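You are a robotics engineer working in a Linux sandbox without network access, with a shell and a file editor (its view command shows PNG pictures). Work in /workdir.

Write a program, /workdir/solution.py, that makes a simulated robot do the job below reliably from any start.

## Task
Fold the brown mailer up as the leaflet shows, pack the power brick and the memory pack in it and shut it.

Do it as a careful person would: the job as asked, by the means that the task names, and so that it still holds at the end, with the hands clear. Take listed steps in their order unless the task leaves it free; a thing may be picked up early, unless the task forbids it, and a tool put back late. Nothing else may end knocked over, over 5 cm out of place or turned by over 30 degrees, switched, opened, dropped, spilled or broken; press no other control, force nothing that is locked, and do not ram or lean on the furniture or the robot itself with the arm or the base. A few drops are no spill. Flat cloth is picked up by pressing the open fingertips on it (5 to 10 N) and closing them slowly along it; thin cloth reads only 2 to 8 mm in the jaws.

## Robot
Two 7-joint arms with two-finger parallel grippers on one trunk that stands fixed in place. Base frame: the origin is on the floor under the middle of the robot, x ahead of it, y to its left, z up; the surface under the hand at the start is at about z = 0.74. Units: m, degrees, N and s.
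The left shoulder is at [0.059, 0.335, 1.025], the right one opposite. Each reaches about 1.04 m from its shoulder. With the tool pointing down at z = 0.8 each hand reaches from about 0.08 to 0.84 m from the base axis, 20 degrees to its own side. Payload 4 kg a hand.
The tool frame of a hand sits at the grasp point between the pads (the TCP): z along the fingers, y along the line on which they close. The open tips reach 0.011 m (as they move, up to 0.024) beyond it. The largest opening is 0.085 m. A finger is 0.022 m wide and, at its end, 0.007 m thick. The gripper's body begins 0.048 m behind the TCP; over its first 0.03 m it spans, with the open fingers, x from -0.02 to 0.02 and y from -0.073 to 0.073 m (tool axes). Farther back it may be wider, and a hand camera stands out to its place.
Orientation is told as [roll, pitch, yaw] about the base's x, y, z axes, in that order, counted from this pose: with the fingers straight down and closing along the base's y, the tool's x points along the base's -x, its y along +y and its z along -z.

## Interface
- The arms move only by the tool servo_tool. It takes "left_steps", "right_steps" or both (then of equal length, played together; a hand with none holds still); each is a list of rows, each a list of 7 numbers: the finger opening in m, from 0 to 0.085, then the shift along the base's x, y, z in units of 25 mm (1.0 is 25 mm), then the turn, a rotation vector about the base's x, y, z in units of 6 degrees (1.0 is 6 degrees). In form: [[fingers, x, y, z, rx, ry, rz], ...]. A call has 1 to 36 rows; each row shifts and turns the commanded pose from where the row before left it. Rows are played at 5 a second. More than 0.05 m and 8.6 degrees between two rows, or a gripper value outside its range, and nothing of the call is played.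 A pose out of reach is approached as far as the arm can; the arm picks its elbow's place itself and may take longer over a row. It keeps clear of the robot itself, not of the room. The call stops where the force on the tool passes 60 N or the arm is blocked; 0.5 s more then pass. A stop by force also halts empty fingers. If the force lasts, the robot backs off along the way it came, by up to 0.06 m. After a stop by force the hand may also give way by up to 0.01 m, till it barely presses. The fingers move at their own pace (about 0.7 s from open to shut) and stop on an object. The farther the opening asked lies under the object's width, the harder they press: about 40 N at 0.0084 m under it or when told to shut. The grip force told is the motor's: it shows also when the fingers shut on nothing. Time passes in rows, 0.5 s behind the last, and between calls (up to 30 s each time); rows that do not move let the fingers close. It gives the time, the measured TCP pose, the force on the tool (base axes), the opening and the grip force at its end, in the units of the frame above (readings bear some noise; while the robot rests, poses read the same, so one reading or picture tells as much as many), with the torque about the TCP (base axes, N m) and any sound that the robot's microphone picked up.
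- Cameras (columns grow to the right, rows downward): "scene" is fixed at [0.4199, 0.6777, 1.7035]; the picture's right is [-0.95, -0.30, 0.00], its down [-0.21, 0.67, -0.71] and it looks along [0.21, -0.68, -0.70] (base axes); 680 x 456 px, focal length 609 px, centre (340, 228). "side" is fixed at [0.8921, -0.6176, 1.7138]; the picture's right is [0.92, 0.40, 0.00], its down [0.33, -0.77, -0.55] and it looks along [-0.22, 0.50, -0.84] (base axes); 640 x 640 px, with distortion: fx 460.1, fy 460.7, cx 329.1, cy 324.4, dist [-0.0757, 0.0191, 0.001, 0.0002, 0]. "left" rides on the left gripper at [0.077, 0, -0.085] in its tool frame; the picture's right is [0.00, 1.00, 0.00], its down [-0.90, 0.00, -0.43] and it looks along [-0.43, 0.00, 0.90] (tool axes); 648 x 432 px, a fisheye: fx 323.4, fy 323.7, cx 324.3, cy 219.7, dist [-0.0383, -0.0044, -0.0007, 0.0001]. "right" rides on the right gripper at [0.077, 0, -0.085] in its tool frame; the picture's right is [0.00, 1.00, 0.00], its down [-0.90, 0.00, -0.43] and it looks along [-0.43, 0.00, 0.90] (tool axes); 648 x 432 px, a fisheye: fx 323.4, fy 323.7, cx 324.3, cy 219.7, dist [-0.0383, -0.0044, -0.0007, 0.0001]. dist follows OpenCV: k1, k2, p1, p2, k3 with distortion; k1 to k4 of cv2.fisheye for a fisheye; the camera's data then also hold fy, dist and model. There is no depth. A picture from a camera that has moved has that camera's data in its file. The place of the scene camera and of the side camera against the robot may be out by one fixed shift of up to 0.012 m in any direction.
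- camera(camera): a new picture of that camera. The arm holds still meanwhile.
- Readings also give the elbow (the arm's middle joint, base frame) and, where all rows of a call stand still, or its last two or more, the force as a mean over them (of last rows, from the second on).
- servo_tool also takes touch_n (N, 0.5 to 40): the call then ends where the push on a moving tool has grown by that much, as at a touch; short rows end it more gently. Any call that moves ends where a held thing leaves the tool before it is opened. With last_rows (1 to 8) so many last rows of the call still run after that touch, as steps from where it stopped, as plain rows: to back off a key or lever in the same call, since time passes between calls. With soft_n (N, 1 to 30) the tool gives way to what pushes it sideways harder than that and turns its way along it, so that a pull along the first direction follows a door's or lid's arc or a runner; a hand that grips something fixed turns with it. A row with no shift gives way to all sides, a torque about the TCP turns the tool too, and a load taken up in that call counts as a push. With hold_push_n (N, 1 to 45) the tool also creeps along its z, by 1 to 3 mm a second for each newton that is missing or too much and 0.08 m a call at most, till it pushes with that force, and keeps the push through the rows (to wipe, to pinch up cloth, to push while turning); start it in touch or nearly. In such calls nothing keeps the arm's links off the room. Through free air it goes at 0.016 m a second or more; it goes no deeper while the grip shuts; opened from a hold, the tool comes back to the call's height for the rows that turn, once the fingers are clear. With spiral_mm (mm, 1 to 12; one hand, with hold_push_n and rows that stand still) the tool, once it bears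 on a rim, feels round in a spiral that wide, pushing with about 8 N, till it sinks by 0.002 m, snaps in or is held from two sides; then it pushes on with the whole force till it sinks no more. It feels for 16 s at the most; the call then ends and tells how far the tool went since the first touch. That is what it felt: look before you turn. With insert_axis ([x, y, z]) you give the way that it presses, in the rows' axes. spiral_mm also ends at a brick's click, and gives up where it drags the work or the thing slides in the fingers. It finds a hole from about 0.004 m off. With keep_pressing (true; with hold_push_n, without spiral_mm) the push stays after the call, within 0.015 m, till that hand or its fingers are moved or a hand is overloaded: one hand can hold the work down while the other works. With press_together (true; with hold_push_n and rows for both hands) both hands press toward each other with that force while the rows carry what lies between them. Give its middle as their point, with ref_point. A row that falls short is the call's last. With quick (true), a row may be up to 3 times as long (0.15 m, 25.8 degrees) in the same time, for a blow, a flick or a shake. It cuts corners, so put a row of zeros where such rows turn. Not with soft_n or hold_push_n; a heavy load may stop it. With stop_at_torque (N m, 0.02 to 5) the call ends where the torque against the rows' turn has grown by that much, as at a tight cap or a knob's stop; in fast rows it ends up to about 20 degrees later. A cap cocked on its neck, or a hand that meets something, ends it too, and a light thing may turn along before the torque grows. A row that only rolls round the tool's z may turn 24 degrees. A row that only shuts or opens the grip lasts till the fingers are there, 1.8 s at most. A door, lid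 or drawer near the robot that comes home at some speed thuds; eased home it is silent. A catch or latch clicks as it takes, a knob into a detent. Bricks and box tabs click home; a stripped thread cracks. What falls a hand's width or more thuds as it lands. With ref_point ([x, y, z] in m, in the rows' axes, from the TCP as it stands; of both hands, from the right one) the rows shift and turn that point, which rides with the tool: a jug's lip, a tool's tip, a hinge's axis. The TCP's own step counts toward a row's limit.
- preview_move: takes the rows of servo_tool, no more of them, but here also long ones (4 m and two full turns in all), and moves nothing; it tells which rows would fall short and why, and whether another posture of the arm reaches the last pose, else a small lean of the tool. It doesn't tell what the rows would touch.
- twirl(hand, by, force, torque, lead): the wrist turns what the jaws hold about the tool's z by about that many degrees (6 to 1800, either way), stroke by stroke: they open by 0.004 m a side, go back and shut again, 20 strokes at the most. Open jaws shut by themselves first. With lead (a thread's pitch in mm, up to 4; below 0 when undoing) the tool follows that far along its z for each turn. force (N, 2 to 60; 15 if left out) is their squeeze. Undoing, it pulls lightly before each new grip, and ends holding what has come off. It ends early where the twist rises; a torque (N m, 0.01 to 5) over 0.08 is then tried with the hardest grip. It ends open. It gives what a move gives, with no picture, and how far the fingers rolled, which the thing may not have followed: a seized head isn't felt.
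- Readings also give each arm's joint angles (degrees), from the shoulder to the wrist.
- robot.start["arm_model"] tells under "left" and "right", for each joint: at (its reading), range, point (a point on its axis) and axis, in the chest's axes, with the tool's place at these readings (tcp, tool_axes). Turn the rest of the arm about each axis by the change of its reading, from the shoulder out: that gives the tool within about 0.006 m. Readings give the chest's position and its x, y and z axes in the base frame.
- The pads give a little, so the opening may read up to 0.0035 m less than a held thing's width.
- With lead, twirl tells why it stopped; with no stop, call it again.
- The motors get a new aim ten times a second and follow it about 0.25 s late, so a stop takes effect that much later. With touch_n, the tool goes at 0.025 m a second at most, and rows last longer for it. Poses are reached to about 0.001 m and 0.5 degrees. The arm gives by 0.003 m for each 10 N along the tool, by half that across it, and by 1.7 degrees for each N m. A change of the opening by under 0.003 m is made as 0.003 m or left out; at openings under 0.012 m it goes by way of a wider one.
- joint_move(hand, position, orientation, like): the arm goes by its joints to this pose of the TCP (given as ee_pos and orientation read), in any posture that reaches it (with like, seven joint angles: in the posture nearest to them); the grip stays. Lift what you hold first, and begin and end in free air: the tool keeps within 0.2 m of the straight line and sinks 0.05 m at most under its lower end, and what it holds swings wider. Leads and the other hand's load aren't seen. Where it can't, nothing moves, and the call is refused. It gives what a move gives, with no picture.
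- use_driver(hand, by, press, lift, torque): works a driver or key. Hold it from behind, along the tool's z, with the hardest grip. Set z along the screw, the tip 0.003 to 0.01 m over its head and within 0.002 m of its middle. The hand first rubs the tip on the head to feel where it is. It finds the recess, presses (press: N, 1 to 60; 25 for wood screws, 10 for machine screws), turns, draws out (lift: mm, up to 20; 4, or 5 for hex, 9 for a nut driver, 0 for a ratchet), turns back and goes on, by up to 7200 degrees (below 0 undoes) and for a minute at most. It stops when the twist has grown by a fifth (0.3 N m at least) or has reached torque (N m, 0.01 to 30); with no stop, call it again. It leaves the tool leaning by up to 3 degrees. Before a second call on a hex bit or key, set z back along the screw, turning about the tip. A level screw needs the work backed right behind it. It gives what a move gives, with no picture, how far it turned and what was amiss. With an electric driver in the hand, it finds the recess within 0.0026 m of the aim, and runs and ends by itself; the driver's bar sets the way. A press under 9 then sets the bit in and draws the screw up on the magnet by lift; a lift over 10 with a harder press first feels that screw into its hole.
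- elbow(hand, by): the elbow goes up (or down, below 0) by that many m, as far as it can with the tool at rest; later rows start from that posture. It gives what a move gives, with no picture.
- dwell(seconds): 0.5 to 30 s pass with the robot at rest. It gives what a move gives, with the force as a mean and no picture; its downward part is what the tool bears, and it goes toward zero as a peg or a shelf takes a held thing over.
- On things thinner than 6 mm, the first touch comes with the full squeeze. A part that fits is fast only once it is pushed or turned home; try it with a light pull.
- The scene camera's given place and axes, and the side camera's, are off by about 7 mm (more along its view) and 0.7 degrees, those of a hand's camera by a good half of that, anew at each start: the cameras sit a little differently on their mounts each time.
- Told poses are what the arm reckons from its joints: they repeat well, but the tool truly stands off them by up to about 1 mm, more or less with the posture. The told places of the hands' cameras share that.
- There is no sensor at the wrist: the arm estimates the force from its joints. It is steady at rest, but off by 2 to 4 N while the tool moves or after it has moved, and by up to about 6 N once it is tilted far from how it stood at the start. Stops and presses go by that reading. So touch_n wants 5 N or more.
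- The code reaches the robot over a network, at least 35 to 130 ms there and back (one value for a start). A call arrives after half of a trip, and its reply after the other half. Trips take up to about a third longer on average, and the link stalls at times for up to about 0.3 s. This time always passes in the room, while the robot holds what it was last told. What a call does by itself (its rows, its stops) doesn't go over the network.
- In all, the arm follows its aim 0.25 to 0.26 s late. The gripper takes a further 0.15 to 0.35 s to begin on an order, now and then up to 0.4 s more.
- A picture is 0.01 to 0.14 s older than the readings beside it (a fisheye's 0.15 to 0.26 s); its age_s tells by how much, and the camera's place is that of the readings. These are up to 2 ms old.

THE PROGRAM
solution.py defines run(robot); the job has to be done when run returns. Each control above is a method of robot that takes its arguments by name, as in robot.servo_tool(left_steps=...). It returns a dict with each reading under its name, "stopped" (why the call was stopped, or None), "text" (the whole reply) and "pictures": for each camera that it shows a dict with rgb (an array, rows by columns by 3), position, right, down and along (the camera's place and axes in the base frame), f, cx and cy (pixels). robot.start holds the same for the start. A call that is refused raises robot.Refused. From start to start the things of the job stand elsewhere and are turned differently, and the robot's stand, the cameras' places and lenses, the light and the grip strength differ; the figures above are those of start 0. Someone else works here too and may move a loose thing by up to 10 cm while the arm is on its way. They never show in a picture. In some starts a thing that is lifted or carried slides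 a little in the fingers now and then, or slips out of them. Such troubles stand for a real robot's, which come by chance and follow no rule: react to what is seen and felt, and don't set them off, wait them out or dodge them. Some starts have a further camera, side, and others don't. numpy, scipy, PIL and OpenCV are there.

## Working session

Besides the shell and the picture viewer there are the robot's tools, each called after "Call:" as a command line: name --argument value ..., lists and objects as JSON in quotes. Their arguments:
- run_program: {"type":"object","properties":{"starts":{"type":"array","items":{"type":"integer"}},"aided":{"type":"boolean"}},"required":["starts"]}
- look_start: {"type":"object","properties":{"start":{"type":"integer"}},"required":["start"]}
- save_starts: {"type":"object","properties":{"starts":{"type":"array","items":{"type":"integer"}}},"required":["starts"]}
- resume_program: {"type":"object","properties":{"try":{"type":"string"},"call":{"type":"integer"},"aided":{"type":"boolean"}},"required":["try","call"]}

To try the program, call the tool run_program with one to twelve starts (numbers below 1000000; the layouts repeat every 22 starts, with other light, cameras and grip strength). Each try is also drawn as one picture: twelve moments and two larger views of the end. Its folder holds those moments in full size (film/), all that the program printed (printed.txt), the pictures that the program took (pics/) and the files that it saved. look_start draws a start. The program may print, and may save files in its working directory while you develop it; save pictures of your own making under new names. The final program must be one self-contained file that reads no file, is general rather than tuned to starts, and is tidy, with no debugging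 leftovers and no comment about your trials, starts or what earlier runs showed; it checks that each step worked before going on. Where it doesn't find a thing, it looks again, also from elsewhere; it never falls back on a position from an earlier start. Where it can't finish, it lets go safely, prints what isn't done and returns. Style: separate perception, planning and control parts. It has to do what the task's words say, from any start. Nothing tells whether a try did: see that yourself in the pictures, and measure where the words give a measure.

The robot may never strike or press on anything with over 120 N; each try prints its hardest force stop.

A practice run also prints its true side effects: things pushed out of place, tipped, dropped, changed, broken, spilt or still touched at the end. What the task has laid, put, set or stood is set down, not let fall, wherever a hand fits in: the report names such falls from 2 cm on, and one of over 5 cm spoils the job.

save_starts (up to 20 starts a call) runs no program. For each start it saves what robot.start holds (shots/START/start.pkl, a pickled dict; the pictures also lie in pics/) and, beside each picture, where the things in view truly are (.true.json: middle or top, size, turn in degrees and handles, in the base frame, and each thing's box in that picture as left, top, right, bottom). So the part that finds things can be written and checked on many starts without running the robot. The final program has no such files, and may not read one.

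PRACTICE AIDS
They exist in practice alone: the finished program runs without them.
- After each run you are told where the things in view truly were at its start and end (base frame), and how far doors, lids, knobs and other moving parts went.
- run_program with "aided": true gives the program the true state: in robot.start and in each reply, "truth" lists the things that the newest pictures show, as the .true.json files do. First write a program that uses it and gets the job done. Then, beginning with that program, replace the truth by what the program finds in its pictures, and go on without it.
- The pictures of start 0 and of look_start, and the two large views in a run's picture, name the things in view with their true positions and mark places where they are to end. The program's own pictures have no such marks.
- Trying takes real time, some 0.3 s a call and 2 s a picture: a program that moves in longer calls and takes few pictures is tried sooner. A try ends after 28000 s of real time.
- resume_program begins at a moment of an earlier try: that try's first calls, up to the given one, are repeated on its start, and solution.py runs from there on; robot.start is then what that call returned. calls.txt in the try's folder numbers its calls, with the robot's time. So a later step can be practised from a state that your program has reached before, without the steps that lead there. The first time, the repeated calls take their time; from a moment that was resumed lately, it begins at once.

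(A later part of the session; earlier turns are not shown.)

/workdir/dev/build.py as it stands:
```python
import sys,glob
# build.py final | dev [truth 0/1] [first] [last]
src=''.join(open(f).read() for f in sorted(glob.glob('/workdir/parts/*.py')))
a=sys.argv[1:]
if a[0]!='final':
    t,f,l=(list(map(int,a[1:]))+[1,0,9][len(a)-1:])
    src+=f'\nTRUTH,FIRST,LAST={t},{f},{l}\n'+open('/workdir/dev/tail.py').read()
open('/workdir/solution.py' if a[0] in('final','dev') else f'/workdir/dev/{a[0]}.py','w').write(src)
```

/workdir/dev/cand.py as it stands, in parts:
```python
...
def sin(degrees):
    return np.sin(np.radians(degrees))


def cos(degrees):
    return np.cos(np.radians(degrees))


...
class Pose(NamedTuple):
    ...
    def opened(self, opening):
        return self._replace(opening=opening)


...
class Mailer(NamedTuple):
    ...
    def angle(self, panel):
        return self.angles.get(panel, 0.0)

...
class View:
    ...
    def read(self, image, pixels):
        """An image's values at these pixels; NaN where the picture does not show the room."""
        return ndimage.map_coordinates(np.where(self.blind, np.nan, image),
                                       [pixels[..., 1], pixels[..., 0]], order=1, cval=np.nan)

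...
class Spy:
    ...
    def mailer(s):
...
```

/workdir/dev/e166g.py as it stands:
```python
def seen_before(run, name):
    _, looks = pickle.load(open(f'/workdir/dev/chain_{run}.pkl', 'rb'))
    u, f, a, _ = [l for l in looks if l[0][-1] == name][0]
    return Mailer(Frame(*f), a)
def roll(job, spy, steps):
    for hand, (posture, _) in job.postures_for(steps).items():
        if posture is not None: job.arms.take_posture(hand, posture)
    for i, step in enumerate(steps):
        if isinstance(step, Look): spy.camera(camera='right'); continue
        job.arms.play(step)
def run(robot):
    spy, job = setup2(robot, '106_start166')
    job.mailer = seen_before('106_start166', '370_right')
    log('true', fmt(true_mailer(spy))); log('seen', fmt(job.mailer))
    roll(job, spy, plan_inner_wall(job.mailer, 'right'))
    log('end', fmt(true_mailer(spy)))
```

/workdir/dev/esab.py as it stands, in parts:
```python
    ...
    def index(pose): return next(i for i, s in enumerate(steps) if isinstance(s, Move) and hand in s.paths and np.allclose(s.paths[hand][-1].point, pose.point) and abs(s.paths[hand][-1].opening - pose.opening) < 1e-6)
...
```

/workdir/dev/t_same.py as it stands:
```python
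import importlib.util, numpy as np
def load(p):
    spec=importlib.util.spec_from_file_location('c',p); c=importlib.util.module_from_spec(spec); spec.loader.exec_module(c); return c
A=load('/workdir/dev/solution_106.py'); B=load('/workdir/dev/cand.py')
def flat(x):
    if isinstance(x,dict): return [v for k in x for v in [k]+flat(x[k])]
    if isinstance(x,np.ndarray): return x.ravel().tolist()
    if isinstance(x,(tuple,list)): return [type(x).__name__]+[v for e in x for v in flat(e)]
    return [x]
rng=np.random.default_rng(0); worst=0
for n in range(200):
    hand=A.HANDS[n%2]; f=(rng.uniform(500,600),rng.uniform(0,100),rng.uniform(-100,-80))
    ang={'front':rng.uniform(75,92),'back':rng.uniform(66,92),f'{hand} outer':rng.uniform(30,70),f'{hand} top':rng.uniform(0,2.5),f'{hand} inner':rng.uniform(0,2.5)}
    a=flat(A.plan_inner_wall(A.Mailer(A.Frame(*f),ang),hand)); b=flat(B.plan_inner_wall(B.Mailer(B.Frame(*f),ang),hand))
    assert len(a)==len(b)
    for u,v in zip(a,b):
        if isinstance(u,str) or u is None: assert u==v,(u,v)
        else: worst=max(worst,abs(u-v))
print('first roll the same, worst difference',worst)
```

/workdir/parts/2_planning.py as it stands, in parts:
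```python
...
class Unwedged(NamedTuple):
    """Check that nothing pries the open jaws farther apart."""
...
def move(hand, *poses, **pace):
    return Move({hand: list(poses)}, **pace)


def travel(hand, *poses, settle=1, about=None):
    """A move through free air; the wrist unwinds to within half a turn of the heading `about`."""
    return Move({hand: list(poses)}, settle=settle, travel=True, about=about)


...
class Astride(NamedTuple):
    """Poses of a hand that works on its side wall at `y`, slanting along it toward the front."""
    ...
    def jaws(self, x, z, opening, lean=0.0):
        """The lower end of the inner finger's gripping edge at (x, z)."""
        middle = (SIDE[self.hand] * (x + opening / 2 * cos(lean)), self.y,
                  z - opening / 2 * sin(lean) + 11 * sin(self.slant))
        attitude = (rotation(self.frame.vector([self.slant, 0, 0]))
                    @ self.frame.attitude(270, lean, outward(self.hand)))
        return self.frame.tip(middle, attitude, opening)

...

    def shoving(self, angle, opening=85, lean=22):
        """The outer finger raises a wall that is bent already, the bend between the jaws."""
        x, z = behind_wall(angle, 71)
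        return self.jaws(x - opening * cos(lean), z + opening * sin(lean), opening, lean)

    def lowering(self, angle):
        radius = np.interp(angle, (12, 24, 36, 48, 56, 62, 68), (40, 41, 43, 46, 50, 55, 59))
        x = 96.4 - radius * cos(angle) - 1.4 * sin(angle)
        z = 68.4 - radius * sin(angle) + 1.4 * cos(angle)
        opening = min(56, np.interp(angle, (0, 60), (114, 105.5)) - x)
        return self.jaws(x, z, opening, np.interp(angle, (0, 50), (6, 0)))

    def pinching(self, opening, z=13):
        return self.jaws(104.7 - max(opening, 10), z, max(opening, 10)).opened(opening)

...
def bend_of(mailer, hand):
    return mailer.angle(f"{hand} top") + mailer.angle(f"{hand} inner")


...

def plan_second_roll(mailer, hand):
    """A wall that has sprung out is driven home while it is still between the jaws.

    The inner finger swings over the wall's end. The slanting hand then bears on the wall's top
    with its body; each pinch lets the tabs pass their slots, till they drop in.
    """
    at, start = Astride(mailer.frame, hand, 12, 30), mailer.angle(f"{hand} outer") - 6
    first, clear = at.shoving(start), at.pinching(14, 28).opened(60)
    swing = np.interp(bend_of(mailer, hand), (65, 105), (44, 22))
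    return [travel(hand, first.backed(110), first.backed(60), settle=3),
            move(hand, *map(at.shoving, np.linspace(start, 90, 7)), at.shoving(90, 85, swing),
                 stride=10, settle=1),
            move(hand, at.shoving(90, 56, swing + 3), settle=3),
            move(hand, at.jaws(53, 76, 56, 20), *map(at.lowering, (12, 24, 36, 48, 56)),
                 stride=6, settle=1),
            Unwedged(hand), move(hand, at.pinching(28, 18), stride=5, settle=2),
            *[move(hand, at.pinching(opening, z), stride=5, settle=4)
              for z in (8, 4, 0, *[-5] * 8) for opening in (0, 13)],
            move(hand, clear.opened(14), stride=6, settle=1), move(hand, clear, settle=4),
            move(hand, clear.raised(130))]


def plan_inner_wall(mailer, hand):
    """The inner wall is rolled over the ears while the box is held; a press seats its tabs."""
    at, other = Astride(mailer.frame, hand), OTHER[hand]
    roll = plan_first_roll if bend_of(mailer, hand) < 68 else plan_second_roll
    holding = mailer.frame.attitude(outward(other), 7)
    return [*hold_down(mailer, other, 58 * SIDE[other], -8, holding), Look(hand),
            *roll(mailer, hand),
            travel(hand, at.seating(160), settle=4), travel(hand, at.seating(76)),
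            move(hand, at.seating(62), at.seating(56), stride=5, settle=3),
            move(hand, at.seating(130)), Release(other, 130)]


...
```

```bash
cd /workdir && python - <<'E'
p='/workdir/parts/2_planning.py'; s=open(p).read()
def between(a,b,new):
    global s
    i=s.index(a); j=s.index(b,i); s=s[:i]+new+s[j:]
between('    def shoving(self, angle','    def lowering(self, angle):','''    def catching(self, angle, inside, above):
        """The inner finger is placed from the top of an outer wall that stands at `angle`."""
        return self.jaws(103.3 + 68 * cos(angle) - inside, 1.4 + 68 * sin(angle) + above, 56, 26)

''')
between('def plan_second_roll','            Unwedged(hand), move(hand, at.pinching(28, 18)','''def plan_second_roll(mailer, hand):
    """A wall that has sprung out is caught between the jaws and driven home.

    The slanting hand bears on the wall's top with its body; each pinch lets the tabs pass their
    slots, till they drop in.
    """
    at, outer = Astride(mailer.frame, hand, 12, 30), mailer.angle(f"{hand} outer")
    clear = at.pinching(14, 28).opened(60)
    return [travel(hand, at.catching(outer, 20, 110), at.catching(outer, 20, 75), settle=3),
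            move(hand, at.catching(outer, 24, 26), at.catching(outer, 44, 16),
                 at.jaws(53, 76, 56, 20), stride=8, settle=1),
            move(hand, *map(at.lowering, (12, 24, 36, 48, 56)), stride=6, settle=1),
''')
s=s.replace('bend_of(mailer, hand) < 68','bend_of(mailer, hand) < 65')
open(p,'w').write(s)
E
python dev/build.py cand && python dev/t_same.py; cat parts/*.py | awk 'length>100'; dev/exp.sh 2 < dev/e166g.py
```

```text
first roll the same, worst difference 1.1368683772161603e-13
```

Call:
resume_program --try "106_start166" --call 279 --aided true

```text
start 166: the program ran to its end; ended at 770 s after 48 calls; force stops 0; side effects: none; picture: runs/129_start166/film.png
truly, at the start (base frame, m): brown mailer middle [0.523, 0.04, 0.741], turned -88.0 degrees; power brick middle [0.686, 0.352, 0.752], turned -131.0 degrees; brown mailer inside top [0.527, 0.04, 0.743], turned -88.0 degrees; memory pack middle [0.709, -0.197, 0.749], turned -4.0 degrees; brown mailer left inner wall middle [0.517, 0.251, 0.741], turned to 0.0 degrees (shut 90.0, open 0.0); brown mailer left wall top middle [0.518, 0.215, 0.741], turned to 0.0 degrees (shut 90.0, open 0.0); brown mailer left outer wall middle [0.519, 0.177, 0.741], turned to 0.0 degrees (shut 90.0, open 0.0); brown mailer left front ear middle [0.425, 0.164, 0.741], turned to -0.0 degrees (shut 90.0, open 0.0); brown mailer right inner wall middle [0.53, -0.172, 0.741], turned to 0.0 degrees (shut 90.0, open 0.0); brown mailer right wall top middle [0.529, -0.135, 0.741], turned to 0.0 degrees (shut 90.0, open 0.0); brown mailer left back ear middle [0.614, 0.17, 0.741], turned to 0.0 degrees (shut 90.0, open 0.0); brown mailer right outer wall middle [0.528,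 -0.098, 0.741], turned to 0.0 degrees (shut 90.0, open 0.0); brown mailer right front ear middle [0.433, -0.091, 0.741], turned to -0.0 degrees (shut 90.0, open 0.0); brown mailer right back ear middle [0.621, -0.085, 0.741], turned to 0.0 degrees (shut 90.0, open 0.0); brown mailer front wall middle [0.428, 0.037, 0.741], turned to 0.0 degrees (shut 90.0, open 0.0); brown mailer left lid wing middle [0.71, 0.163, 0.741], turned to 0.0 degrees (shut 90.0, open 0.0)
truly, at the end (base frame, m): brown mailer middle [0.552, 0.06, 0.741], turned -89.0 degrees; power brick middle [0.724, 0.42, 0.752], turned 52.0 degrees; brown mailer inside top [0.556, 0.06, 0.743], turned -89.0 degrees; memory pack middle [0.723, -0.308, 0.749], turned 137.0 degrees; brown mailer right lid wing middle [0.621, -0.057, 0.87], turned to 0.1 degrees (shut 90.0, open 0.0); brown mailer right wall top middle [0.554, -0.041, 0.81], turned to 89.8 degrees (shut 90.0, open 0.0); brown mailer left lid wing middle [0.618, 0.178, 0.87], turned to -0.4 degrees (shut 90.0, open 0.0); brown mailer lid middle [0.62, 0.061, 0.869], turned to -0.8 degrees (shut 90.0, open 0.0); brown mailer tuck flap middle [0.624, 0.061, 0.959], turned to 1.0 degrees (shut 90.0, open 0.0); brown mailer right inner wall middle [0.554, -0.037, 0.776], turned to 89.6 degrees (shut 90.0, open 0.0); brown mailer right outer wall middle [0.554, -0.044, 0.776], turned to 89.6 degrees (shut 90.0, open 0.0); brown mailer right front ear middle [0.518, -0.041, 0.775], turned to 89.5 degrees (shut 90.0, open 0.0); brown mailer right back ear middle [0.589, -0.04, 0.775], turned to 89.5 degrees (shut 90.0, open 0.0); brown mailer left front ear middle [0.516, 0.162, 0.775], turned to 84.1 degrees (shut 90.0, open 0.0); brown mailer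 left back ear middle [0.586, 0.162, 0.775], turned to 86.0 degrees (shut 90.0, open 0.0); brown mailer front wall middle [0.49, 0.059, 0.775], turned to 87.8 degrees (shut 90.0, open 0.0)
truly, parts that move: brown mailer left inner wall turns from 90 (shut) to 0 (open) degrees: 0 at the start, 0 to 1.1 on the way, 1.1 at the end; brown mailer left wall top turns from 90 (shut) to 0 (open) degrees: 0 at the start, 0 to 1.1 on the way, 1 at the end; brown mailer left outer wall turns from 90 (shut) to 0 (open) degrees: 0 at the start, 0 to 35.1 on the way, 35.1 at the end; brown mailer left front ear turns from 90 (shut) to 0 (open) degrees: -0 at the start, -0 to 84.1 on the way, 84.1 at the end; brown mailer right inner wall turns from 90 (shut) to 0 (open) degrees: 0 at the start, 0 to 121.1 on the way, 89.6 at the end; brown mailer right wall top turns from 90 (shut) to 0 (open) degrees: 0 at the start, 0 to 90.8 on the way, 89.8 at the end; brown mailer left back ear turns from 90 (shut) to 0 (open) degrees: 0 at the start, 0 to 86 on the way, 86 at the end; brown mailer right outer wall turns from 90 (shut) to 0 (open) degrees: 0 at the start, 0 to 90.4 on the way, 89.6 at the end
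```

```bash
cd /workdir && cut -c1-150 runs/129_start166/log.txt | sed -n '8,26p;$p'; cp dev/solution_106.py solution.py
```

```text
[10] 706s servo R36(152,11,122) f[1,1,1] g57 e-479 | (551.6,59.4,-89.3)
[11] 708s servo R4(152,12,122) f[2,1,2] g57 e-478 | 
[12] 712s servo R18(81,10,72) f[-1,1,1] g57 e-396 | (551.8,59.4,-89.5) front=78 RFE=89 RBE=89 RO=87
[13] 715s servo R13(86,10,36) f[-2,0,7] g39 e-280 | back=77 RO=89 RI=102
[14] 717s servo R4(89,10,31) f[-1,-3,13] g32 e-282 | front=79 back=78 RT=41 RI=111
[15] 720s servo R7(94,10,25) f[-4,-2,18] g21 e-285 | front=80 back=80 RFE=90 RBE=90 RO=90 RT=50 RI=116
[16] 722s servo R5(96,10,23) f[1,-4,18] g17 e-285 | front=81 back=81 RT=56 RI=114
[17] 724s servo R5(100,11,22) f[3,-6,22] g9 e-283 | front=82 back=82 RT=58 RI=121
[18] 725s servo R5(98,9,16) f[4,-2,17] g13 e-285 | RT=59 RI=117
[19] 727s servo R5(100,9,16) f[5,-4,20] g9 e-282 | RT=62
[20] 728s servo R5(98,10,15) f[4,-4,20] g13 e-286 | front=83 back=83 RT=66 RI=110
[21] 730s servo R6(100,10,15) f[5,-6,29] g9 e-281 | RT=69 RI=111
[22] 732s servo R5(98,10,14) f[3,-4,27] g13 e-285 | RT=77 RI=102
[23] 733s servo R5(100,10,13) f[1,-4,26] g9 e-282 | front=86 back=86 RT=81 RI=100
   ! heard: click, click
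[24] 735s servo R5(98,10,13) f[6,-4,25] g13 e-284 | front=87 back=87 RT=88 RI=93
[25] 736s servo R5(100,10,13) f[4,-7,23] g9 e-282 | RT=89 RI=92
[26] 738s servo R5(98,10,13) f[6,-5,25] g13 e-285 | (552.2,59.6,-89.5) front=88
[27] 740s servo R5(100,10,13) f[5,-5,28] g9 e-283 | back=88 RI=91
end (552.2,59.8,-89.0) front=88 back=88 LFE=84 LBE=86 LO=35 RFE=90 RBE=90 RO=90 RT=90 RI=90
```

```bash
cd /workdir && python - <<'E'
import re
p='/workdir/dev/esab.py'; s=open(p).read()
s=re.sub(r"KINDS = \{.*\}", "KINDS = {24: ('nobrace', 'late'), 26: ('late', 'unseated'), 27: ('unseated', 'late'), 35: ('late', 'nobrace'), 36: ('nobrace', 'nobrace'), 37: ('weak', 'early')}", s)
open(p,'w').write(s)
E
dev/exp.sh 2 < dev/esab.py; python -c "import runpy; runpy.run_path('solution.py')"
```

```text
(no output)
```

Call:
run_program --starts '[24,26,27,35,36,37]' --aided true

```text
start 24: the program ran to its end; ended at 895 s after 349 calls; force stops 0; side effects: none; picture: runs/130_start24/film.png
truly, at the start (base frame, m): brown mailer middle [0.588, 0.089, 0.741], turned -107.0 degrees; power brick middle [0.812, 0.339, 0.752], turned 128.0 degrees; brown mailer inside top [0.591, 0.088, 0.743], turned -107.0 degrees; memory pack middle [0.64, -0.186, 0.749], turned 153.0 degrees; brown mailer right inner wall middle [0.526, -0.114, 0.741], turned to 0.0 degrees (shut 90.0, open 0.0); brown mailer right wall top middle [0.537, -0.079, 0.741], turned to 0.0 degrees (shut 90.0, open 0.0); brown mailer right outer wall middle [0.548, -0.043, 0.741], turned to 0.0 degrees (shut 90.0, open 0.0); brown mailer right back ear middle [0.641, -0.061, 0.741], turned to 0.0 degrees (shut 90.0, open 0.0); brown mailer right front ear middle [0.46, -0.006, 0.741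], turned to -0.0 degrees (shut 90.0, open 0.0); brown mailer left front ear middle [0.534, 0.238, 0.741], turned to -0.0 degrees (shut 90.0, open 0.0); brown mailer right lid wing middle [0.735, -0.079, 0.741], turned to 0.0 degrees (shut 90.0, open 0.0); brown mailer front wall middle [0.496, 0.116, 0.741], turned to 0.0 degrees (shut 90.0, open 0.0); brown mailer left outer wall middle [0.627, 0.22, 0.741], turned to 0.0 degrees (shut 90.0, open 0.0); brown mailer left wall top middle [0.638, 0.256, 0.741], turned to 0.0 degrees (shut 90.0, open 0.0); brown mailer left inner wall middle [0.649, 0.291, 0.741], turned to 0.0 degrees (shut 90.0, open 0.0); brown mailer back wall middle [0.679, 0.061, 0.741], turned to -0.0 degrees (shut 90.0, open 0.0)
truly, at the end (base frame, m): brown mailer middle [0.553, 0.061, 0.741], turned -90.0 degrees; power brick middle [0.812, 0.339, 0.752], turned 128.0 degrees; brown mailer inside top [0.557, 0.061, 0.743], turned -90.0 degrees; memory pack middle [0.725, -0.308, 0.749], turned 137.0 degrees; brown mailer right lid wing middle [0.614, -0.057, 0.87], turned to 0.1 degrees (shut 90.0, open 0.0); brown mailer left lid wing middle [0.616, 0.178, 0.87], turned to 0.8 degrees (shut 90.0, open 0.0); brown mailer right wall top middle [0.552, -0.039, 0.809], turned to 91.3 degrees (shut 90.0, open 0.0); brown mailer left wall top middle [0.554, 0.162, 0.809], turned to 94.0 degrees (shut 90.0, open 0.0); brown mailer tuck flap middle [0.615, 0.061, 0.96], turned to 1.0 degrees (shut 90.0, open 0.0); brown mailer right front ear middle [0.518, -0.038, 0.774], turned to 89.5 degrees (shut 90.0, open 0.0); brown mailer left front ear middle [0.52, 0.162, 0.774], turned to 89.5 degrees (shut 90.0, open 0.0); brown mailer right outer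 wall middle [0.552, -0.042, 0.776], turned to 89.6 degrees (shut 90.0, open 0.0); brown mailer left outer wall middle [0.554, 0.165, 0.776], turned to 89.6 degrees (shut 90.0, open 0.0); brown mailer right inner wall middle [0.552, -0.035, 0.776], turned to 88.1 degrees (shut 90.0, open 0.0); brown mailer left inner wall middle [0.554, 0.158, 0.776], turned to 85.4 degrees (shut 90.0, open 0.0); brown mailer right back ear middle [0.586, -0.039, 0.774], turned to 89.5 degrees (shut 90.0, open 0.0)
truly, parts that move: brown mailer right inner wall turns from 90 (shut) to 0 (open) degrees: 0 at the start, 0 to 121.3 on the way, 88.1 at the end; brown mailer right wall top turns from 90 (shut) to 0 (open) degrees: 0 at the start, 0 to 92.8 on the way, 91.3 at the end; brown mailer right outer wall turns from 90 (shut) to 0 (open) degrees: 0 at the start, 0 to 93.2 on the way, 89.6 at the end; brown mailer right back ear turns from 90 (shut) to 0 (open) degrees: 0 at the start, -1.1 to 147.6 on the way, 89.5 at the end; brown mailer right front ear turns from 90 (shut) to 0 (open) degrees: -0 at the start, -2.2 to 149.7 on the way, 89.5 at the end; brown mailer left front ear turns from 90 (shut) to 0 (open) degrees: -0 at the start, -2.2 to 149.4 on the way, 89.5 at the end; brown mailer right lid wing turns from 90 (shut) to 0 (open) degrees: 0 at the start, 0 to 0.2 on the way, 0.1 at the end; brown mailer front wall turns from 90 (shut) to 0 (open) degrees: 0 at the start, 0 to 135.5 on the way, 89.5 at the end

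start 26: the program ran to its end; ended at 964 s after 389 calls; force stops 0; side effects: none; picture: runs/130_start26/film.png
truly, at the start (base frame, m): brown mailer middle [0.569, 0.202, 0.741], turned 179.0 degrees; power brick middle [0.679, 0.453, 0.752], turned 41.0 degrees; brown mailer inside top [0.569, 0.198, 0.743], turned 179.0 degrees; memory pack middle [0.586, -0.292, 0.749], turned 71.0 degrees; brown mailer right lid wing middle [0.448, 0.014, 0.741], turned to 0.0 degrees (shut 90.0, open 0.0); brown mailer right front ear middle [0.444, 0.299, 0.741], turned to -0.0 degrees (shut 90.0, open 0.0); brown mailer front wall middle [0.571, 0.297, 0.741], turned to 0.0 degrees (shut 90.0, open 0.0); brown mailer tuck flap middle [0.563, -0.078, 0.741], turned to -0.0 degrees (shut 90.0, open 0.0); brown mailer lid middle [0.565, 0.012, 0.741], turned to -0.0 degrees (shut 90.0, open 0.0); brown mailer right back ear middle [0.44, 0.11, 0.741], turned to 0.0 degrees (shut 90.0, open 0.0); brown mailer right outer wall middle [0.432, 0.205, 0.741], turned to 0.0 degrees (shut 90.0, open 0.0); brown mailer right wall top middle [0.394, 0.206, 0.741], turned to 0.0 degrees (shut 90.0, open 0.0); brown mailer back wall middle [0.567, 0.106, 0.741], turned to -0.0 degrees (shut 90.0, open 0.0); brown mailer left front ear middle [0.699, 0.293, 0.741], turned to -0.0 degrees (shut 90.0, open 0.0); brown mailer right inner wall middle [0.357, 0.206, 0.741], turned to 0.0 degrees (shut 90.0, open 0.0); brown mailer left lid wing middle [0.682, 0.009, 0.741], turned to 0.0 degrees (shut 90.0, open 0.0)
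truly, at the end (base frame, m): brown mailer middle [0.552, 0.113, 0.741], turned -89.0 degrees; power brick middle [0.726, 0.474, 0.752], turned -124.0 degrees; brown mailer inside top [0.556, 0.113, 0.743], turned -89.0 degrees; memory pack middle [0.697, -0.326, 0.749], turned 136.0 degrees; brown mailer left lid wing middle [0.613, 0.232, 0.87], turned to -1.0 degrees (shut 90.0, open 0.0); brown mailer tuck flap middle [0.617, 0.115, 0.96], turned to 0.9 degrees (shut 90.0, open 0.0); brown mailer left wall top middle [0.549, 0.213, 0.809], turned to 93.0 degrees (shut 90.0, open 0.0); brown mailer right lid wing middle [0.618, -0.003, 0.87], turned to 0.0 degrees (shut 90.0, open 0.0); brown mailer left front ear middle [0.515, 0.213, 0.774], turned to 89.5 degrees (shut 90.0, open 0.0); brown mailer left outer wall middle [0.549, 0.217, 0.776], turned to 89.6 degrees (shut 90.0, open 0.0); brown mailer left inner wall middle [0.549, 0.21, 0.776], turned to 86.4 degrees (shut 90.0, open 0.0); brown mailer lid middle [0.615, 0.115, 0.869], turned to -0.8 degrees (shut 90.0, open 0.0); brown mailer right wall top middle [0.554, 0.013, 0.81], turned to 89.8 degrees (shut 90.0, open 0.0); brown mailer left back ear middle [0.583, 0.214, 0.774], turned to 89.5 degrees (shut 90.0, open 0.0); brown mailer right front ear middle [0.52, 0.012, 0.774], turned to 89.5 degrees (shut 90.0, open 0.0); brown mailer right outer wall middle [0.554, 0.01, 0.776], turned to 89.6 degrees (shut 90.0, open 0.0)
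truly, parts that move: brown mailer right lid wing turns from 90 (shut) to 0 (open) degrees: 0 at the start, 0 to 0.1 on the way, 0 at the end; brown mailer right front ear turns from 90 (shut) to 0 (open) degrees: -0 at the start, -3.3 to 146.8 on the way, 89.5 at the end; brown mailer front wall turns from 90 (shut) to 0 (open) degrees: 0 at the start, 0 to 136.2 on the way, 89.6 at the end; brown mailer tuck flap turns from 90 (shut) to 0 (open) degrees: -0 at the start, -0 to 2.3 on the way, 0.9 at the end; brown mailer lid turns from 90 (shut) to 0 (open) degrees: -0 at the start, -2.5 to 13.6 on the way, -0.8 at the end; brown mailer right back ear turns from 90 (shut) to 0 (open) degrees: 0 at the start, -1.1 to 146 on the way, 89.5 at the end; brown mailer right outer wall turns from 90 (shut) to 0 (open) degrees: 0 at the start, 0 to 92.9 on the way, 89.6 at the end; brown mailer right wall top turns from 90 (shut) to 0 (open) degrees: 0 at the start, 0 to 98.5 on the way, 89.8 at the end

start 27: the program ran to its end; ended at 1064 s after 429 calls; force stops 0; side effects: none; picture: runs/130_start27/film.png
truly, at the start (base frame, m): brown mailer middle [0.536, -0.106, 0.741], turned -113.0 degrees; power brick middle [0.656, 0.335, 0.752], turned -118.0 degrees; brown mailer inside top [0.54, -0.108, 0.743], turned -113.0 degrees; memory pack middle [0.634, -0.406, 0.749], turned 152.0 degrees; brown mailer right outer wall middle [0.483, -0.233, 0.741], turned to 0.0 degrees (shut 90.0, open 0.0); brown mailer right wall top middle [0.468, -0.268, 0.741], turned to 0.0 degrees (shut 90.0, open 0.0); brown mailer right inner wall middle [0.454, -0.301, 0.741], turned to 0.0 degrees (shut 90.0, open 0.0); brown mailer right back ear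 middle [0.574, -0.26, 0.741], turned to 0.0 degrees (shut 90.0, open 0.0); brown mailer left front ear middle [0.498, 0.048, 0.741], turned to -0.0 degrees (shut 90.0, open 0.0); brown mailer right front ear middle [0.4, -0.188, 0.741], turned to -0.0 degrees (shut 90.0, open 0.0); brown mailer left inner wall middle [0.618, 0.089, 0.741], turned to 0.0 degrees (shut 90.0, open 0.0); brown mailer left wall top middle [0.603, 0.055, 0.741], turned to 0.0 degrees (shut 90.0, open 0.0); brown mailer left outer wall middle [0.589, 0.021, 0.741], turned to 0.0 degrees (shut 90.0, open 0.0); brown mailer back wall middle [0.624, -0.143, 0.741], turned to -0.0 degrees (shut 90.0, open 0.0); brown mailer front wall middle [0.448, -0.069, 0.741], turned to 0.0 degrees (shut 90.0, open 0.0); brown mailer right lid wing middle [0.666, -0.288, 0.741], turned to 0.0 degrees (shut 90.0, open 0.0)
truly, at the end (base frame, m): brown mailer middle [0.563, 0.033, 0.741], turned -91.0 degrees; power brick middle [0.776, 0.358, 0.752], turned -133.0 degrees; brown mailer inside top [0.567, 0.033, 0.743], turned -91.0 degrees; memory pack middle [0.683, -0.432, 0.749], turned 125.0 degrees; brown mailer right lid wing middle [0.624, -0.086, 0.87], turned to 0.0 degrees (shut 90.0, open 0.0); brown mailer left lid wing middle [0.629, 0.149, 0.87], turned to -0.6 degrees (shut 90.0, open 0.0); brown mailer left wall top middle [0.565, 0.133, 0.809], turned to 93.1 degrees (shut 90.0, open 0.0); brown mailer right wall top middle [0.561, -0.067, 0.809], turned to 91.8 degrees (shut 90.0, open 0.0); brown mailer tuck flap middle [0.628, 0.032, 0.96], turned to 0.9 degrees (shut 90.0, open 0.0); brown mailer left front ear middle [0.531, 0.134, 0.774], turned to 89.5 degrees (shut 90.0, open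 0.0); brown mailer right front ear middle [0.527, -0.066, 0.774], turned to 89.5 degrees (shut 90.0, open 0.0); brown mailer left outer wall middle [0.565, 0.137, 0.776], turned to 89.6 degrees (shut 90.0, open 0.0); brown mailer right outer wall middle [0.561, -0.07, 0.776], turned to 89.6 degrees (shut 90.0, open 0.0); brown mailer left inner wall middle [0.565, 0.129, 0.776], turned to 86.3 degrees (shut 90.0, open 0.0); brown mailer right inner wall middle [0.561, -0.063, 0.776], turned to 87.6 degrees (shut 90.0, open 0.0); brown mailer right back ear middle [0.596, -0.068, 0.774], turned to 89.5 degrees (shut 90.0, open 0.0)
truly, parts that move: brown mailer right outer wall turns from 90 (shut) to 0 (open) degrees: 0 at the start, 0 to 92.6 on the way, 89.6 at the end; brown mailer right wall top turns from 90 (shut) to 0 (open) degrees: 0 at the start, 0 to 99 on the way, 91.8 at the end; brown mailer right inner wall turns from 90 (shut) to 0 (open) degrees: 0 at the start, 0 to 107.9 on the way, 87.6 at the end; brown mailer right back ear turns from 90 (shut) to 0 (open) degrees: 0 at the start, -1.1 to 146 on the way, 89.5 at the end; brown mailer left front ear turns from 90 (shut) to 0 (open) degrees: -0 at the start, -2.6 to 150.2 on the way, 89.5 at the end; brown mailer right front ear turns from 90 (shut) to 0 (open) degrees: -0 at the start, -2.6 to 147.1 on the way, 89.5 at the end; brown mailer left inner wall turns from 90 (shut) to 0 (open) degrees: 0 at the start, 0 to 106.2 on the way, 86.3 at the end; brown mailer left wall top turns from 90 (shut) to 0 (open) degrees: 0 at the start, -0.2 to 99.6 on the way, 93.1 at the end
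Trying again: the left hand does not hold what it should

start 35: the program ran to its end; ended at 1138 s after 457 calls; force stops 0; side effects: none; picture: runs/130_start35/film.png
truly, at the start (base frame, m): brown mailer middle [0.566, 0.066, 0.741], turned -131.0 degrees; power brick middle [0.646, 0.382, 0.752], turned -108.0 degrees; brown mailer inside top [0.569, 0.064, 0.743], turned -131.0 degrees; memory pack middle [0.813, -0.275, 0.749], turned -63.0 degrees; brown mailer right back ear middle [0.553, -0.092, 0.741], turned to 0.0 degrees (shut 90.0, open 0.0); brown mailer right lid wing middle [0.632, -0.147, 0.741], turned to 0.0 degrees (shut 90.0, open 0.0); brown mailer left front ear middle [0.579, 0.224, 0.741], turned to -0.0 degrees (shut 90.0, open 0.0); brown mailer right inner wall middle [0.427, -0.093, 0.741], turned to 0.0 degrees (shut 90.0, open 0.0); brown mailer right wall top middle [0.451, -0.065, 0.741], turned to 0.0 degrees (shut 90.0, open 0.0); brown mailer right outer wall middle [0.476, -0.037, 0.741], turned to 0.0 degrees (shut 90.0, open 0.0); brown mailer front wall middle [0.494, 0.129, 0.741], turned to 0.0 degrees (shut 90.0, open 0.0); brown mailer left outer wall middle [0.657, 0.17, 0.741], turned to 0.0 degrees (shut 90.0, open 0.0); brown mailer back wall middle [0.638, 0.003, 0.741], turned to -0.0 degrees (shut 90.0, open 0.0); brown mailer left wall top middle [0.681, 0.198, 0.741], turned to 0.0 degrees (shut 90.0, open 0.0); brown mailer lid middle [0.709, -0.058, 0.741], turned to -0.0 degrees (shut 90.0, open 0.0); brown mailer right front ear middle [0.411, 0.032, 0.741], turned to -0.0 degrees (shut 90.0, open 0.0)
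truly, at the end (base frame, m): brown mailer middle [0.553, 0.033, 0.741], turned -91.0 degrees; power brick middle [0.776, 0.362, 0.752], turned -133.0 degrees; brown mailer inside top [0.557, 0.033, 0.743], turned -91.0 degrees; memory pack middle [0.813, -0.275, 0.749], turned -63.0 degrees; brown mailer right lid wing middle [0.612, -0.086, 0.87], turned to 0.7 degrees (shut 90.0, open 0.0); brown mailer left lid wing middle [0.617, 0.149, 0.87], turned to -0.8 degrees (shut 90.0, open 0.0); brown mailer left wall top middle [0.555, 0.133, 0.809], turned to 92.9 degrees (shut 90.0, open 0.0); brown mailer right wall top middle [0.551, -0.067, 0.809], turned to 91.2 degrees (shut 90.0, open 0.0); brown mailer tuck flap middle [0.614, 0.032, 0.96], turned to 0.9 degrees (shut 90.0, open 0.0); brown mailer left front ear middle [0.521, 0.134, 0.774], turned to 89.5 degrees (shut 90.0, open 0.0); brown mailer right front ear middle [0.517, -0.066, 0.774], turned to 89.5 degrees (shut 90.0, open 0.0); brown mailer left outer wall middle [0.555, 0.137, 0.776], turned to 89.6 degrees (shut 90.0, open 0.0); brown mailer right outer wall middle [0.551, -0.07, 0.776], turned to 89.6 degrees (shut 90.0, open 0.0); brown mailer left inner wall middle [0.555, 0.129, 0.776], turned to 86.5 degrees (shut 90.0, open 0.0); brown mailer right inner wall middle [0.551, -0.063, 0.776], turned to 88.2 degrees (shut 90.0, open 0.0); brown mailer left back ear middle [0.589, 0.133, 0.774], turned to 89.5 degrees (shut 90.0, open 0.0)
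truly, parts that move: brown mailer right back ear turns from 90 (shut) to 0 (open) degrees: 0 at the start, -1.1 to 145.7 on the way, 89.5 at the end; brown mailer right lid wing turns from 90 (shut) to 0 (open) degrees: 0 at the start, 0 to 1.3 on the way, 0.7 at the end; brown mailer left front ear turns from 90 (shut) to 0 (open) degrees: -0 at the start, -1.8 to 149.4 on the way, 89.5 at the end; brown mailer right inner wall turns from 90 (shut) to 0 (open) degrees: 0 at the start, 0 to 120.6 on the way, 88.2 at the end; brown mailer right wall top turns from 90 (shut) to 0 (open) degrees: 0 at the start, 0 to 98 on the way, 91.2 at the end; brown mailer right outer wall turns from 90 (shut) to 0 (open) degrees: 0 at the start, -0.8 to 93.3 on the way, 89.6 at the end; brown mailer front wall turns from 90 (shut) to 0 (open) degrees: 0 at the start, 0 to 135.2 on the way, 89.5 at the end; brown mailer left outer wall turns from 90 (shut) to 0 (open) degrees: 0 at the start, -0.6 to 90.4 on the way, 89.6 at the end
Trying again: the left hand does not hold what it should

start 36: the program ran to its end; ended at 892 s after 350 calls; force stops 0; side effects: none; picture: runs/130_start36/film.png
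truly, at the start (base frame, m): brown mailer middle [0.557, 0.087, 0.741], turned -69.0 degrees; power brick middle [0.634, 0.39, 0.752], turned -59.0 degrees; brown mailer inside top [0.561, 0.088, 0.743], turned -69.0 degrees; memory pack middle [0.699, -0.349, 0.749], turned 80.0 degrees; brown mailer right front ear middle [0.516, -0.067, 0.741], turned to -0.0 degrees (shut 90.0, open 0.0); brown mailer right wall top middle [0.621, -0.076, 0.741], turned to 0.0 degrees (shut 90.0, open 0.0); brown mailer right outer wall middle [0.607, -0.041, 0.741], turned to 0.0 degrees (shut 90.0, open 0.0); brown mailer right inner wall middle [0.634, -0.11, 0.741], turned to 0.0 degrees (shut 90.0, open 0.0); brown mailer left inner wall middle [0.479, 0.284, 0.741], turned to 0.0 degrees (shut 90.0, open 0.0); brown mailer left wall top middle [0.493, 0.249, 0.741], turned to 0.0 degrees (shut 90.0, open 0.0); brown mailer left outer wall middle [0.507, 0.215, 0.741], turned to 0.0 degrees (shut 90.0, open 0.0); brown mailer front wall middle [0.468, 0.052, 0.741], turned to 0.0 degrees (shut 90.0, open 0.0); brown mailer left front ear middle [0.423, 0.171, 0.741], turned to -0.0 degrees (shut 90.0, open 0.0); brown mailer right back ear middle [0.691, 0.002, 0.741], turned to 0.0 degrees (shut 90.0, open 0.0); brown mailer left back ear middle [0.598, 0.24, 0.741], turned to 0.0 degrees (shut 90.0, open 0.0); brown mailer back wall middle [0.646, 0.122, 0.741], turned to -0.0 degrees (shut 90.0, open 0.0)
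truly, at the end (base frame, m): brown mailer middle [0.553, 0.066, 0.741], turned -89.0 degrees; power brick middle [0.725, 0.424, 0.752], turned 53.0 degrees; brown mailer inside top [0.557, 0.066, 0.743], turned -89.0 degrees; memory pack middle [0.699, -0.349, 0.749], turned 80.0 degrees; brown mailer left lid wing middle [0.612, 0.185, 0.87], turned to 0.8 degrees (shut 90.0, open 0.0); brown mailer right lid wing middle [0.618, -0.05, 0.87], turned to 0.2 degrees (shut 90.0, open 0.0); brown mailer right wall top middle [0.555, -0.035, 0.81], turned to 89.4 degrees (shut 90.0, open 0.0); brown mailer left wall top middle [0.55, 0.166, 0.809], turned to 93.7 degrees (shut 90.0, open 0.0); brown mailer tuck flap middle [0.615, 0.067, 0.96], turned to 1.0 degrees (shut 90.0, open 0.0); brown mailer right front ear middle [0.521, -0.035, 0.774], turned to 89.5 degrees (shut 90.0, open 0.0); brown mailer right outer wall middle [0.555, -0.038, 0.776], turned to 89.6 degrees (shut 90.0, open 0.0); brown mailer left front ear middle [0.516, 0.165, 0.774], turned to 89.5 degrees (shut 90.0, open 0.0); brown mailer left outer wall middle [0.55, 0.169, 0.776], turned to 89.6 degrees (shut 90.0, open 0.0); brown mailer right inner wall middle [0.555, -0.031, 0.776], turned to 90.0 degrees (shut 90.0, open 0.0); brown mailer left inner wall middle [0.55, 0.162, 0.776], turned to 85.7 degrees (shut 90.0, open 0.0); brown mailer right back ear middle [0.589, -0.034, 0.774], turned to 89.5 degrees (shut 90.0, open 0.0)
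truly, parts that move: brown mailer right front ear turns from 90 (shut) to 0 (open) degrees: -0 at the start, -2.6 to 149.1 on the way, 89.5 at the end; brown mailer right wall top turns from 90 (shut) to 0 (open) degrees: 0 at the start, 0 to 91 on the way, 89.4 at the end; brown mailer right outer wall turns from 90 (shut) to 0 (open) degrees: 0 at the start, 0 to 93.1 on the way, 89.6 at the end; brown mailer right inner wall turns from 90 (shut) to 0 (open) degrees: 0 at the start, 0 to 120.2 on the way, 90 at the end; brown mailer left inner wall turns from 90 (shut) to 0 (open) degrees: 0 at the start, 0 to 108.6 on the way, 85.7 at the end; brown mailer left wall top turns from 90 (shut) to 0 (open) degrees: 0 at the start, 0 to 99.5 on the way, 93.7 at the end; brown mailer left outer wall turns from 90 (shut) to 0 (open) degrees: 0 at the start, -0.1 to 90.4 on the way, 89.6 at the end; brown mailer front wall turns from 90 (shut) to 0 (open) degrees: 0 at the start, 0 to 135.8 on the way, 89.4 at the end

start 37: the program ran to its end; ended at 859 s after 331 calls; force stops 0; side effects: none; picture: runs/130_start37/film.png
truly, at the start (base frame, m): brown mailer middle [0.519, 0.09, 0.741], turned -60.0 degrees; power brick middle [0.772, 0.35, 0.752], turned -64.0 degrees; brown mailer inside top [0.522, 0.092, 0.743], turned -60.0 degrees; memory pack middle [0.74, -0.161, 0.749], turned 113.0 degrees; brown mailer right front ear middle [0.501, -0.067, 0.741], turned to -0.0 degrees (shut 90.0, open 0.0); brown mailer right inner wall middle [0.624, -0.093, 0.741], turned to 0.0 degrees (shut 90.0, open 0.0); brown mailer right wall top middle [0.606, -0.061, 0.741], turned to 0.0 degrees (shut 90.0, open 0.0); brown mailer right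 outer wall middle [0.587, -0.029, 0.741], turned to 0.0 degrees (shut 90.0, open 0.0); brown mailer left inner wall middle [0.413, 0.274, 0.741], turned to 0.0 degrees (shut 90.0, open 0.0); brown mailer left wall top middle [0.432, 0.242, 0.741], turned to 0.0 degrees (shut 90.0, open 0.0); brown mailer left outer wall middle [0.45, 0.21, 0.741], turned to 0.0 degrees (shut 90.0, open 0.0); brown mailer left back ear middle [0.537, 0.248, 0.741], turned to 0.0 degrees (shut 90.0, open 0.0); brown mailer front wall middle [0.436, 0.043, 0.741], turned to 0.0 degrees (shut 90.0, open 0.0); brown mailer left front ear middle [0.374, 0.154, 0.741], turned to -0.0 degrees (shut 90.0, open 0.0); brown mailer left lid wing middle [0.625, 0.287, 0.741], turned to 0.0 degrees (shut 90.0, open 0.0); brown mailer right back ear middle [0.664, 0.027, 0.741], turned to 0.0 degrees (shut 90.0, open 0.0)
truly, at the end (base frame, m): brown mailer middle [0.548, 0.111, 0.741], turned -87.0 degrees; power brick middle [0.744, 0.393, 0.752], turned 48.0 degrees; brown mailer inside top [0.552, 0.111, 0.743], turned -87.0 degrees; memory pack middle [0.714, -0.276, 0.749], turned 141.0 degrees; brown mailer left lid wing middle [0.607, 0.231, 0.87], turned to -0.8 degrees (shut 90.0, open 0.0); brown mailer tuck flap middle [0.615, 0.114, 0.96], turned to 1.0 degrees (shut 90.0, open 0.0); brown mailer left wall top middle [0.543, 0.211, 0.809], turned to 93.1 degrees (shut 90.0, open 0.0); brown mailer right lid wing middle [0.618, -0.003, 0.87], turned to 0.1 degrees (shut 90.0, open 0.0); brown mailer left front ear middle [0.509, 0.21, 0.775], turned to 89.5 degrees (shut 90.0, open 0.0); brown mailer left outer wall middle [0.543, 0.215, 0.776], turned to 89.6 degrees (shut 90.0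, open 0.0); brown mailer right wall top middle [0.552, 0.011, 0.809], turned to 92.9 degrees (shut 90.0, open 0.0); brown mailer lid middle [0.612, 0.114, 0.869], turned to -0.9 degrees (shut 90.0, open 0.0); brown mailer left inner wall middle [0.544, 0.207, 0.776], turned to 86.3 degrees (shut 90.0, open 0.0); brown mailer left back ear middle [0.578, 0.213, 0.775], turned to 89.5 degrees (shut 90.0, open 0.0); brown mailer right front ear middle [0.518, 0.01, 0.775], turned to 89.5 degrees (shut 90.0, open 0.0); brown mailer right outer wall middle [0.553, 0.008, 0.776], turned to 89.6 degrees (shut 90.0, open 0.0)
truly, parts that move: brown mailer right front ear turns from 90 (shut) to 0 (open) degrees: -0 at the start, -2.5 to 145.9 on the way, 89.5 at the end; brown mailer right inner wall turns from 90 (shut) to 0 (open) degrees: 0 at the start, 0 to 108.9 on the way, 86.5 at the end; brown mailer right wall top turns from 90 (shut) to 0 (open) degrees: 0 at the start, 0 to 97.8 on the way, 92.9 at the end; brown mailer right outer wall turns from 90 (shut) to 0 (open) degrees: 0 at the start, 0 to 93.1 on the way, 89.6 at the end; brown mailer left inner wall turns from 90 (shut) to 0 (open) degrees: 0 at the start, 0 to 107.5 on the way, 86.3 at the end; brown mailer left wall top turns from 90 (shut) to 0 (open) degrees: 0 at the start, 0 to 99.5 on the way, 93.1 at the end; brown mailer left outer wall turns from 90 (shut) to 0 (open) degrees: 0 at the start, -0.1 to 90.4 on the way, 89.6 at the end; brown mailer left back ear turns from 90 (shut) to 0 (open) degrees: 0 at the start, -3.6 to 156.4 on the way, 89.5 at the end
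```

```bash
cd /workdir && cp dev/solution_106.py solution.py; for s in 24 26 27 35 36 37; do echo "== $s"; grep -E "ROLLED|Trying again|Stopped" -B1 runs/130_start$s/log.txt | grep -E "ROLLED|>>>|look" | sed -E 's/\([0-9.,-]+\) //; s/ [LR][FB]E[=+-][0-9]+//g; s/ q[0-9.]+ ERR \[[^]]*\]/ ERR/' | cut -c1-130; done
```

```text
== 24
  look front=78 back=68 LO=45 RO=52 RT=25 RI=54 ERR RO-3 RT+16 RI-12
ROLLED right nobrace clicks 0
  look front=88 back=88 LO=45 RO=90 RT=92 RI=88 ERR
ROLLED right again clicks 2
  look front=88 back=88 LO=88 LT=55 LI=23 RO=90 RT=92 RI=88 ERR LO-40 LT-14 LI+20
ROLLED left late clicks 2
  look front=89 back=89 LO=90 LT=94 LI=85 RO=90 RT=91 RI=88 ERR LI+4
ROLLED left again clicks 4
== 26
  look front=80 back=76 LO=44 RO=50 RT=55 RI=23 ERR 
ROLLED right late clicks 0
  look front=88 back=88 LO=44 RO=90 RT=90 RI=89 ERR
ROLLED right again clicks 2
  look front=88 back=88 LO=90 LT=80 LI=100 RO=90 RT=90 RI=89 ERR LT+16 LI-10
ROLLED left unseated clicks 2
  look front=89 back=89 LO=90 LT=93 LI=86 RO=90 RT=90 RI=90 ERR LT+3 LI+4
ROLLED left again clicks 4
== 27
>>> Trying again: the left hand does not hold what it should
  look front=89 back=84 LO=42 RO=90 RT=80 RI=100 ERR RT+3 RI-5
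ROLLED right unseated clicks 0
  look front=88 back=88 LO=42 RO=90 RT=92 RI=87 ERR
ROLLED right again clicks 2
  look front=88 back=88 LO=50 LT=55 LI=23 RO=90 RT=92 RI=87 ERR LT-24 LI+30
ROLLED left late clicks 2
  look front=89 back=89 LO=90 LT=93 LI=86 RO=90 RT=92 RI=88 ERR LT-3
ROLLED left again clicks 4
== 35
>>> Trying again: the left hand does not hold what it should
  look front=79 back=76 LO=42 RO=51 RT=52 RI=27 ERR RT-11 RI+14
ROLLED right late clicks 0
  look front=88 back=88 LO=41 RO=90 RT=92 RI=88 ERR RI+8
ROLLED right again clicks 2
  look front=88 back=88 LO=88 LT=54 LI=15 RO=90 RT=92 RI=88 ERR LO-40 LT-23 LI+29
ROLLED left nobrace clicks 2
  look front=88 back=88 LO=52 LT=53 LI=65 RO=90 RT=92 RI=88 ERR LT+19 LI-20
ROLLED left again clicks 2
  look front=89 back=89 LO=90 LT=93 LI=86 RO=90 RT=91 RI=88 ERR LT+4 LI+3
ROLLED left again clicks 4
== 36
  look front=78 back=68 LO=45 RO=52 RT=25 RI=53 ERR RO-3 RT+16 RI-13
ROLLED right nobrace clicks 0
  look front=88 back=88 LO=45 RO=90 RT=90 RI=90 ERR
ROLLED right again clicks 2
  look front=88 back=88 LO=50 LT=54 LI=15 RO=90 RT=90 RI=90 ERR LT-30 LI+36 RI-4
ROLLED left nobrace clicks 2
  look front=89 back=89 LO=90 LT=94 LI=86 RO=90 RT=89 RI=90 ERR LT+3 LI+4 RI-4
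ROLLED left again clicks 4
== 37
  look front=87 back=87 LO=42 RO=90 RT=93 RI=86 ERR RT-4 RI+3
ROLLED right weak clicks 2
  look front=88 back=88 LO=50 LT=52 LI=7 RO=90 RT=93 RI=86 ERR LT-30 LI+33
ROLLED left early clicks 2
  look front=89 back=89 LO=90 LT=93 LI=86 RO=90 RT=93 RI=86 ERR LT+8
ROLLED left again clicks 4
```

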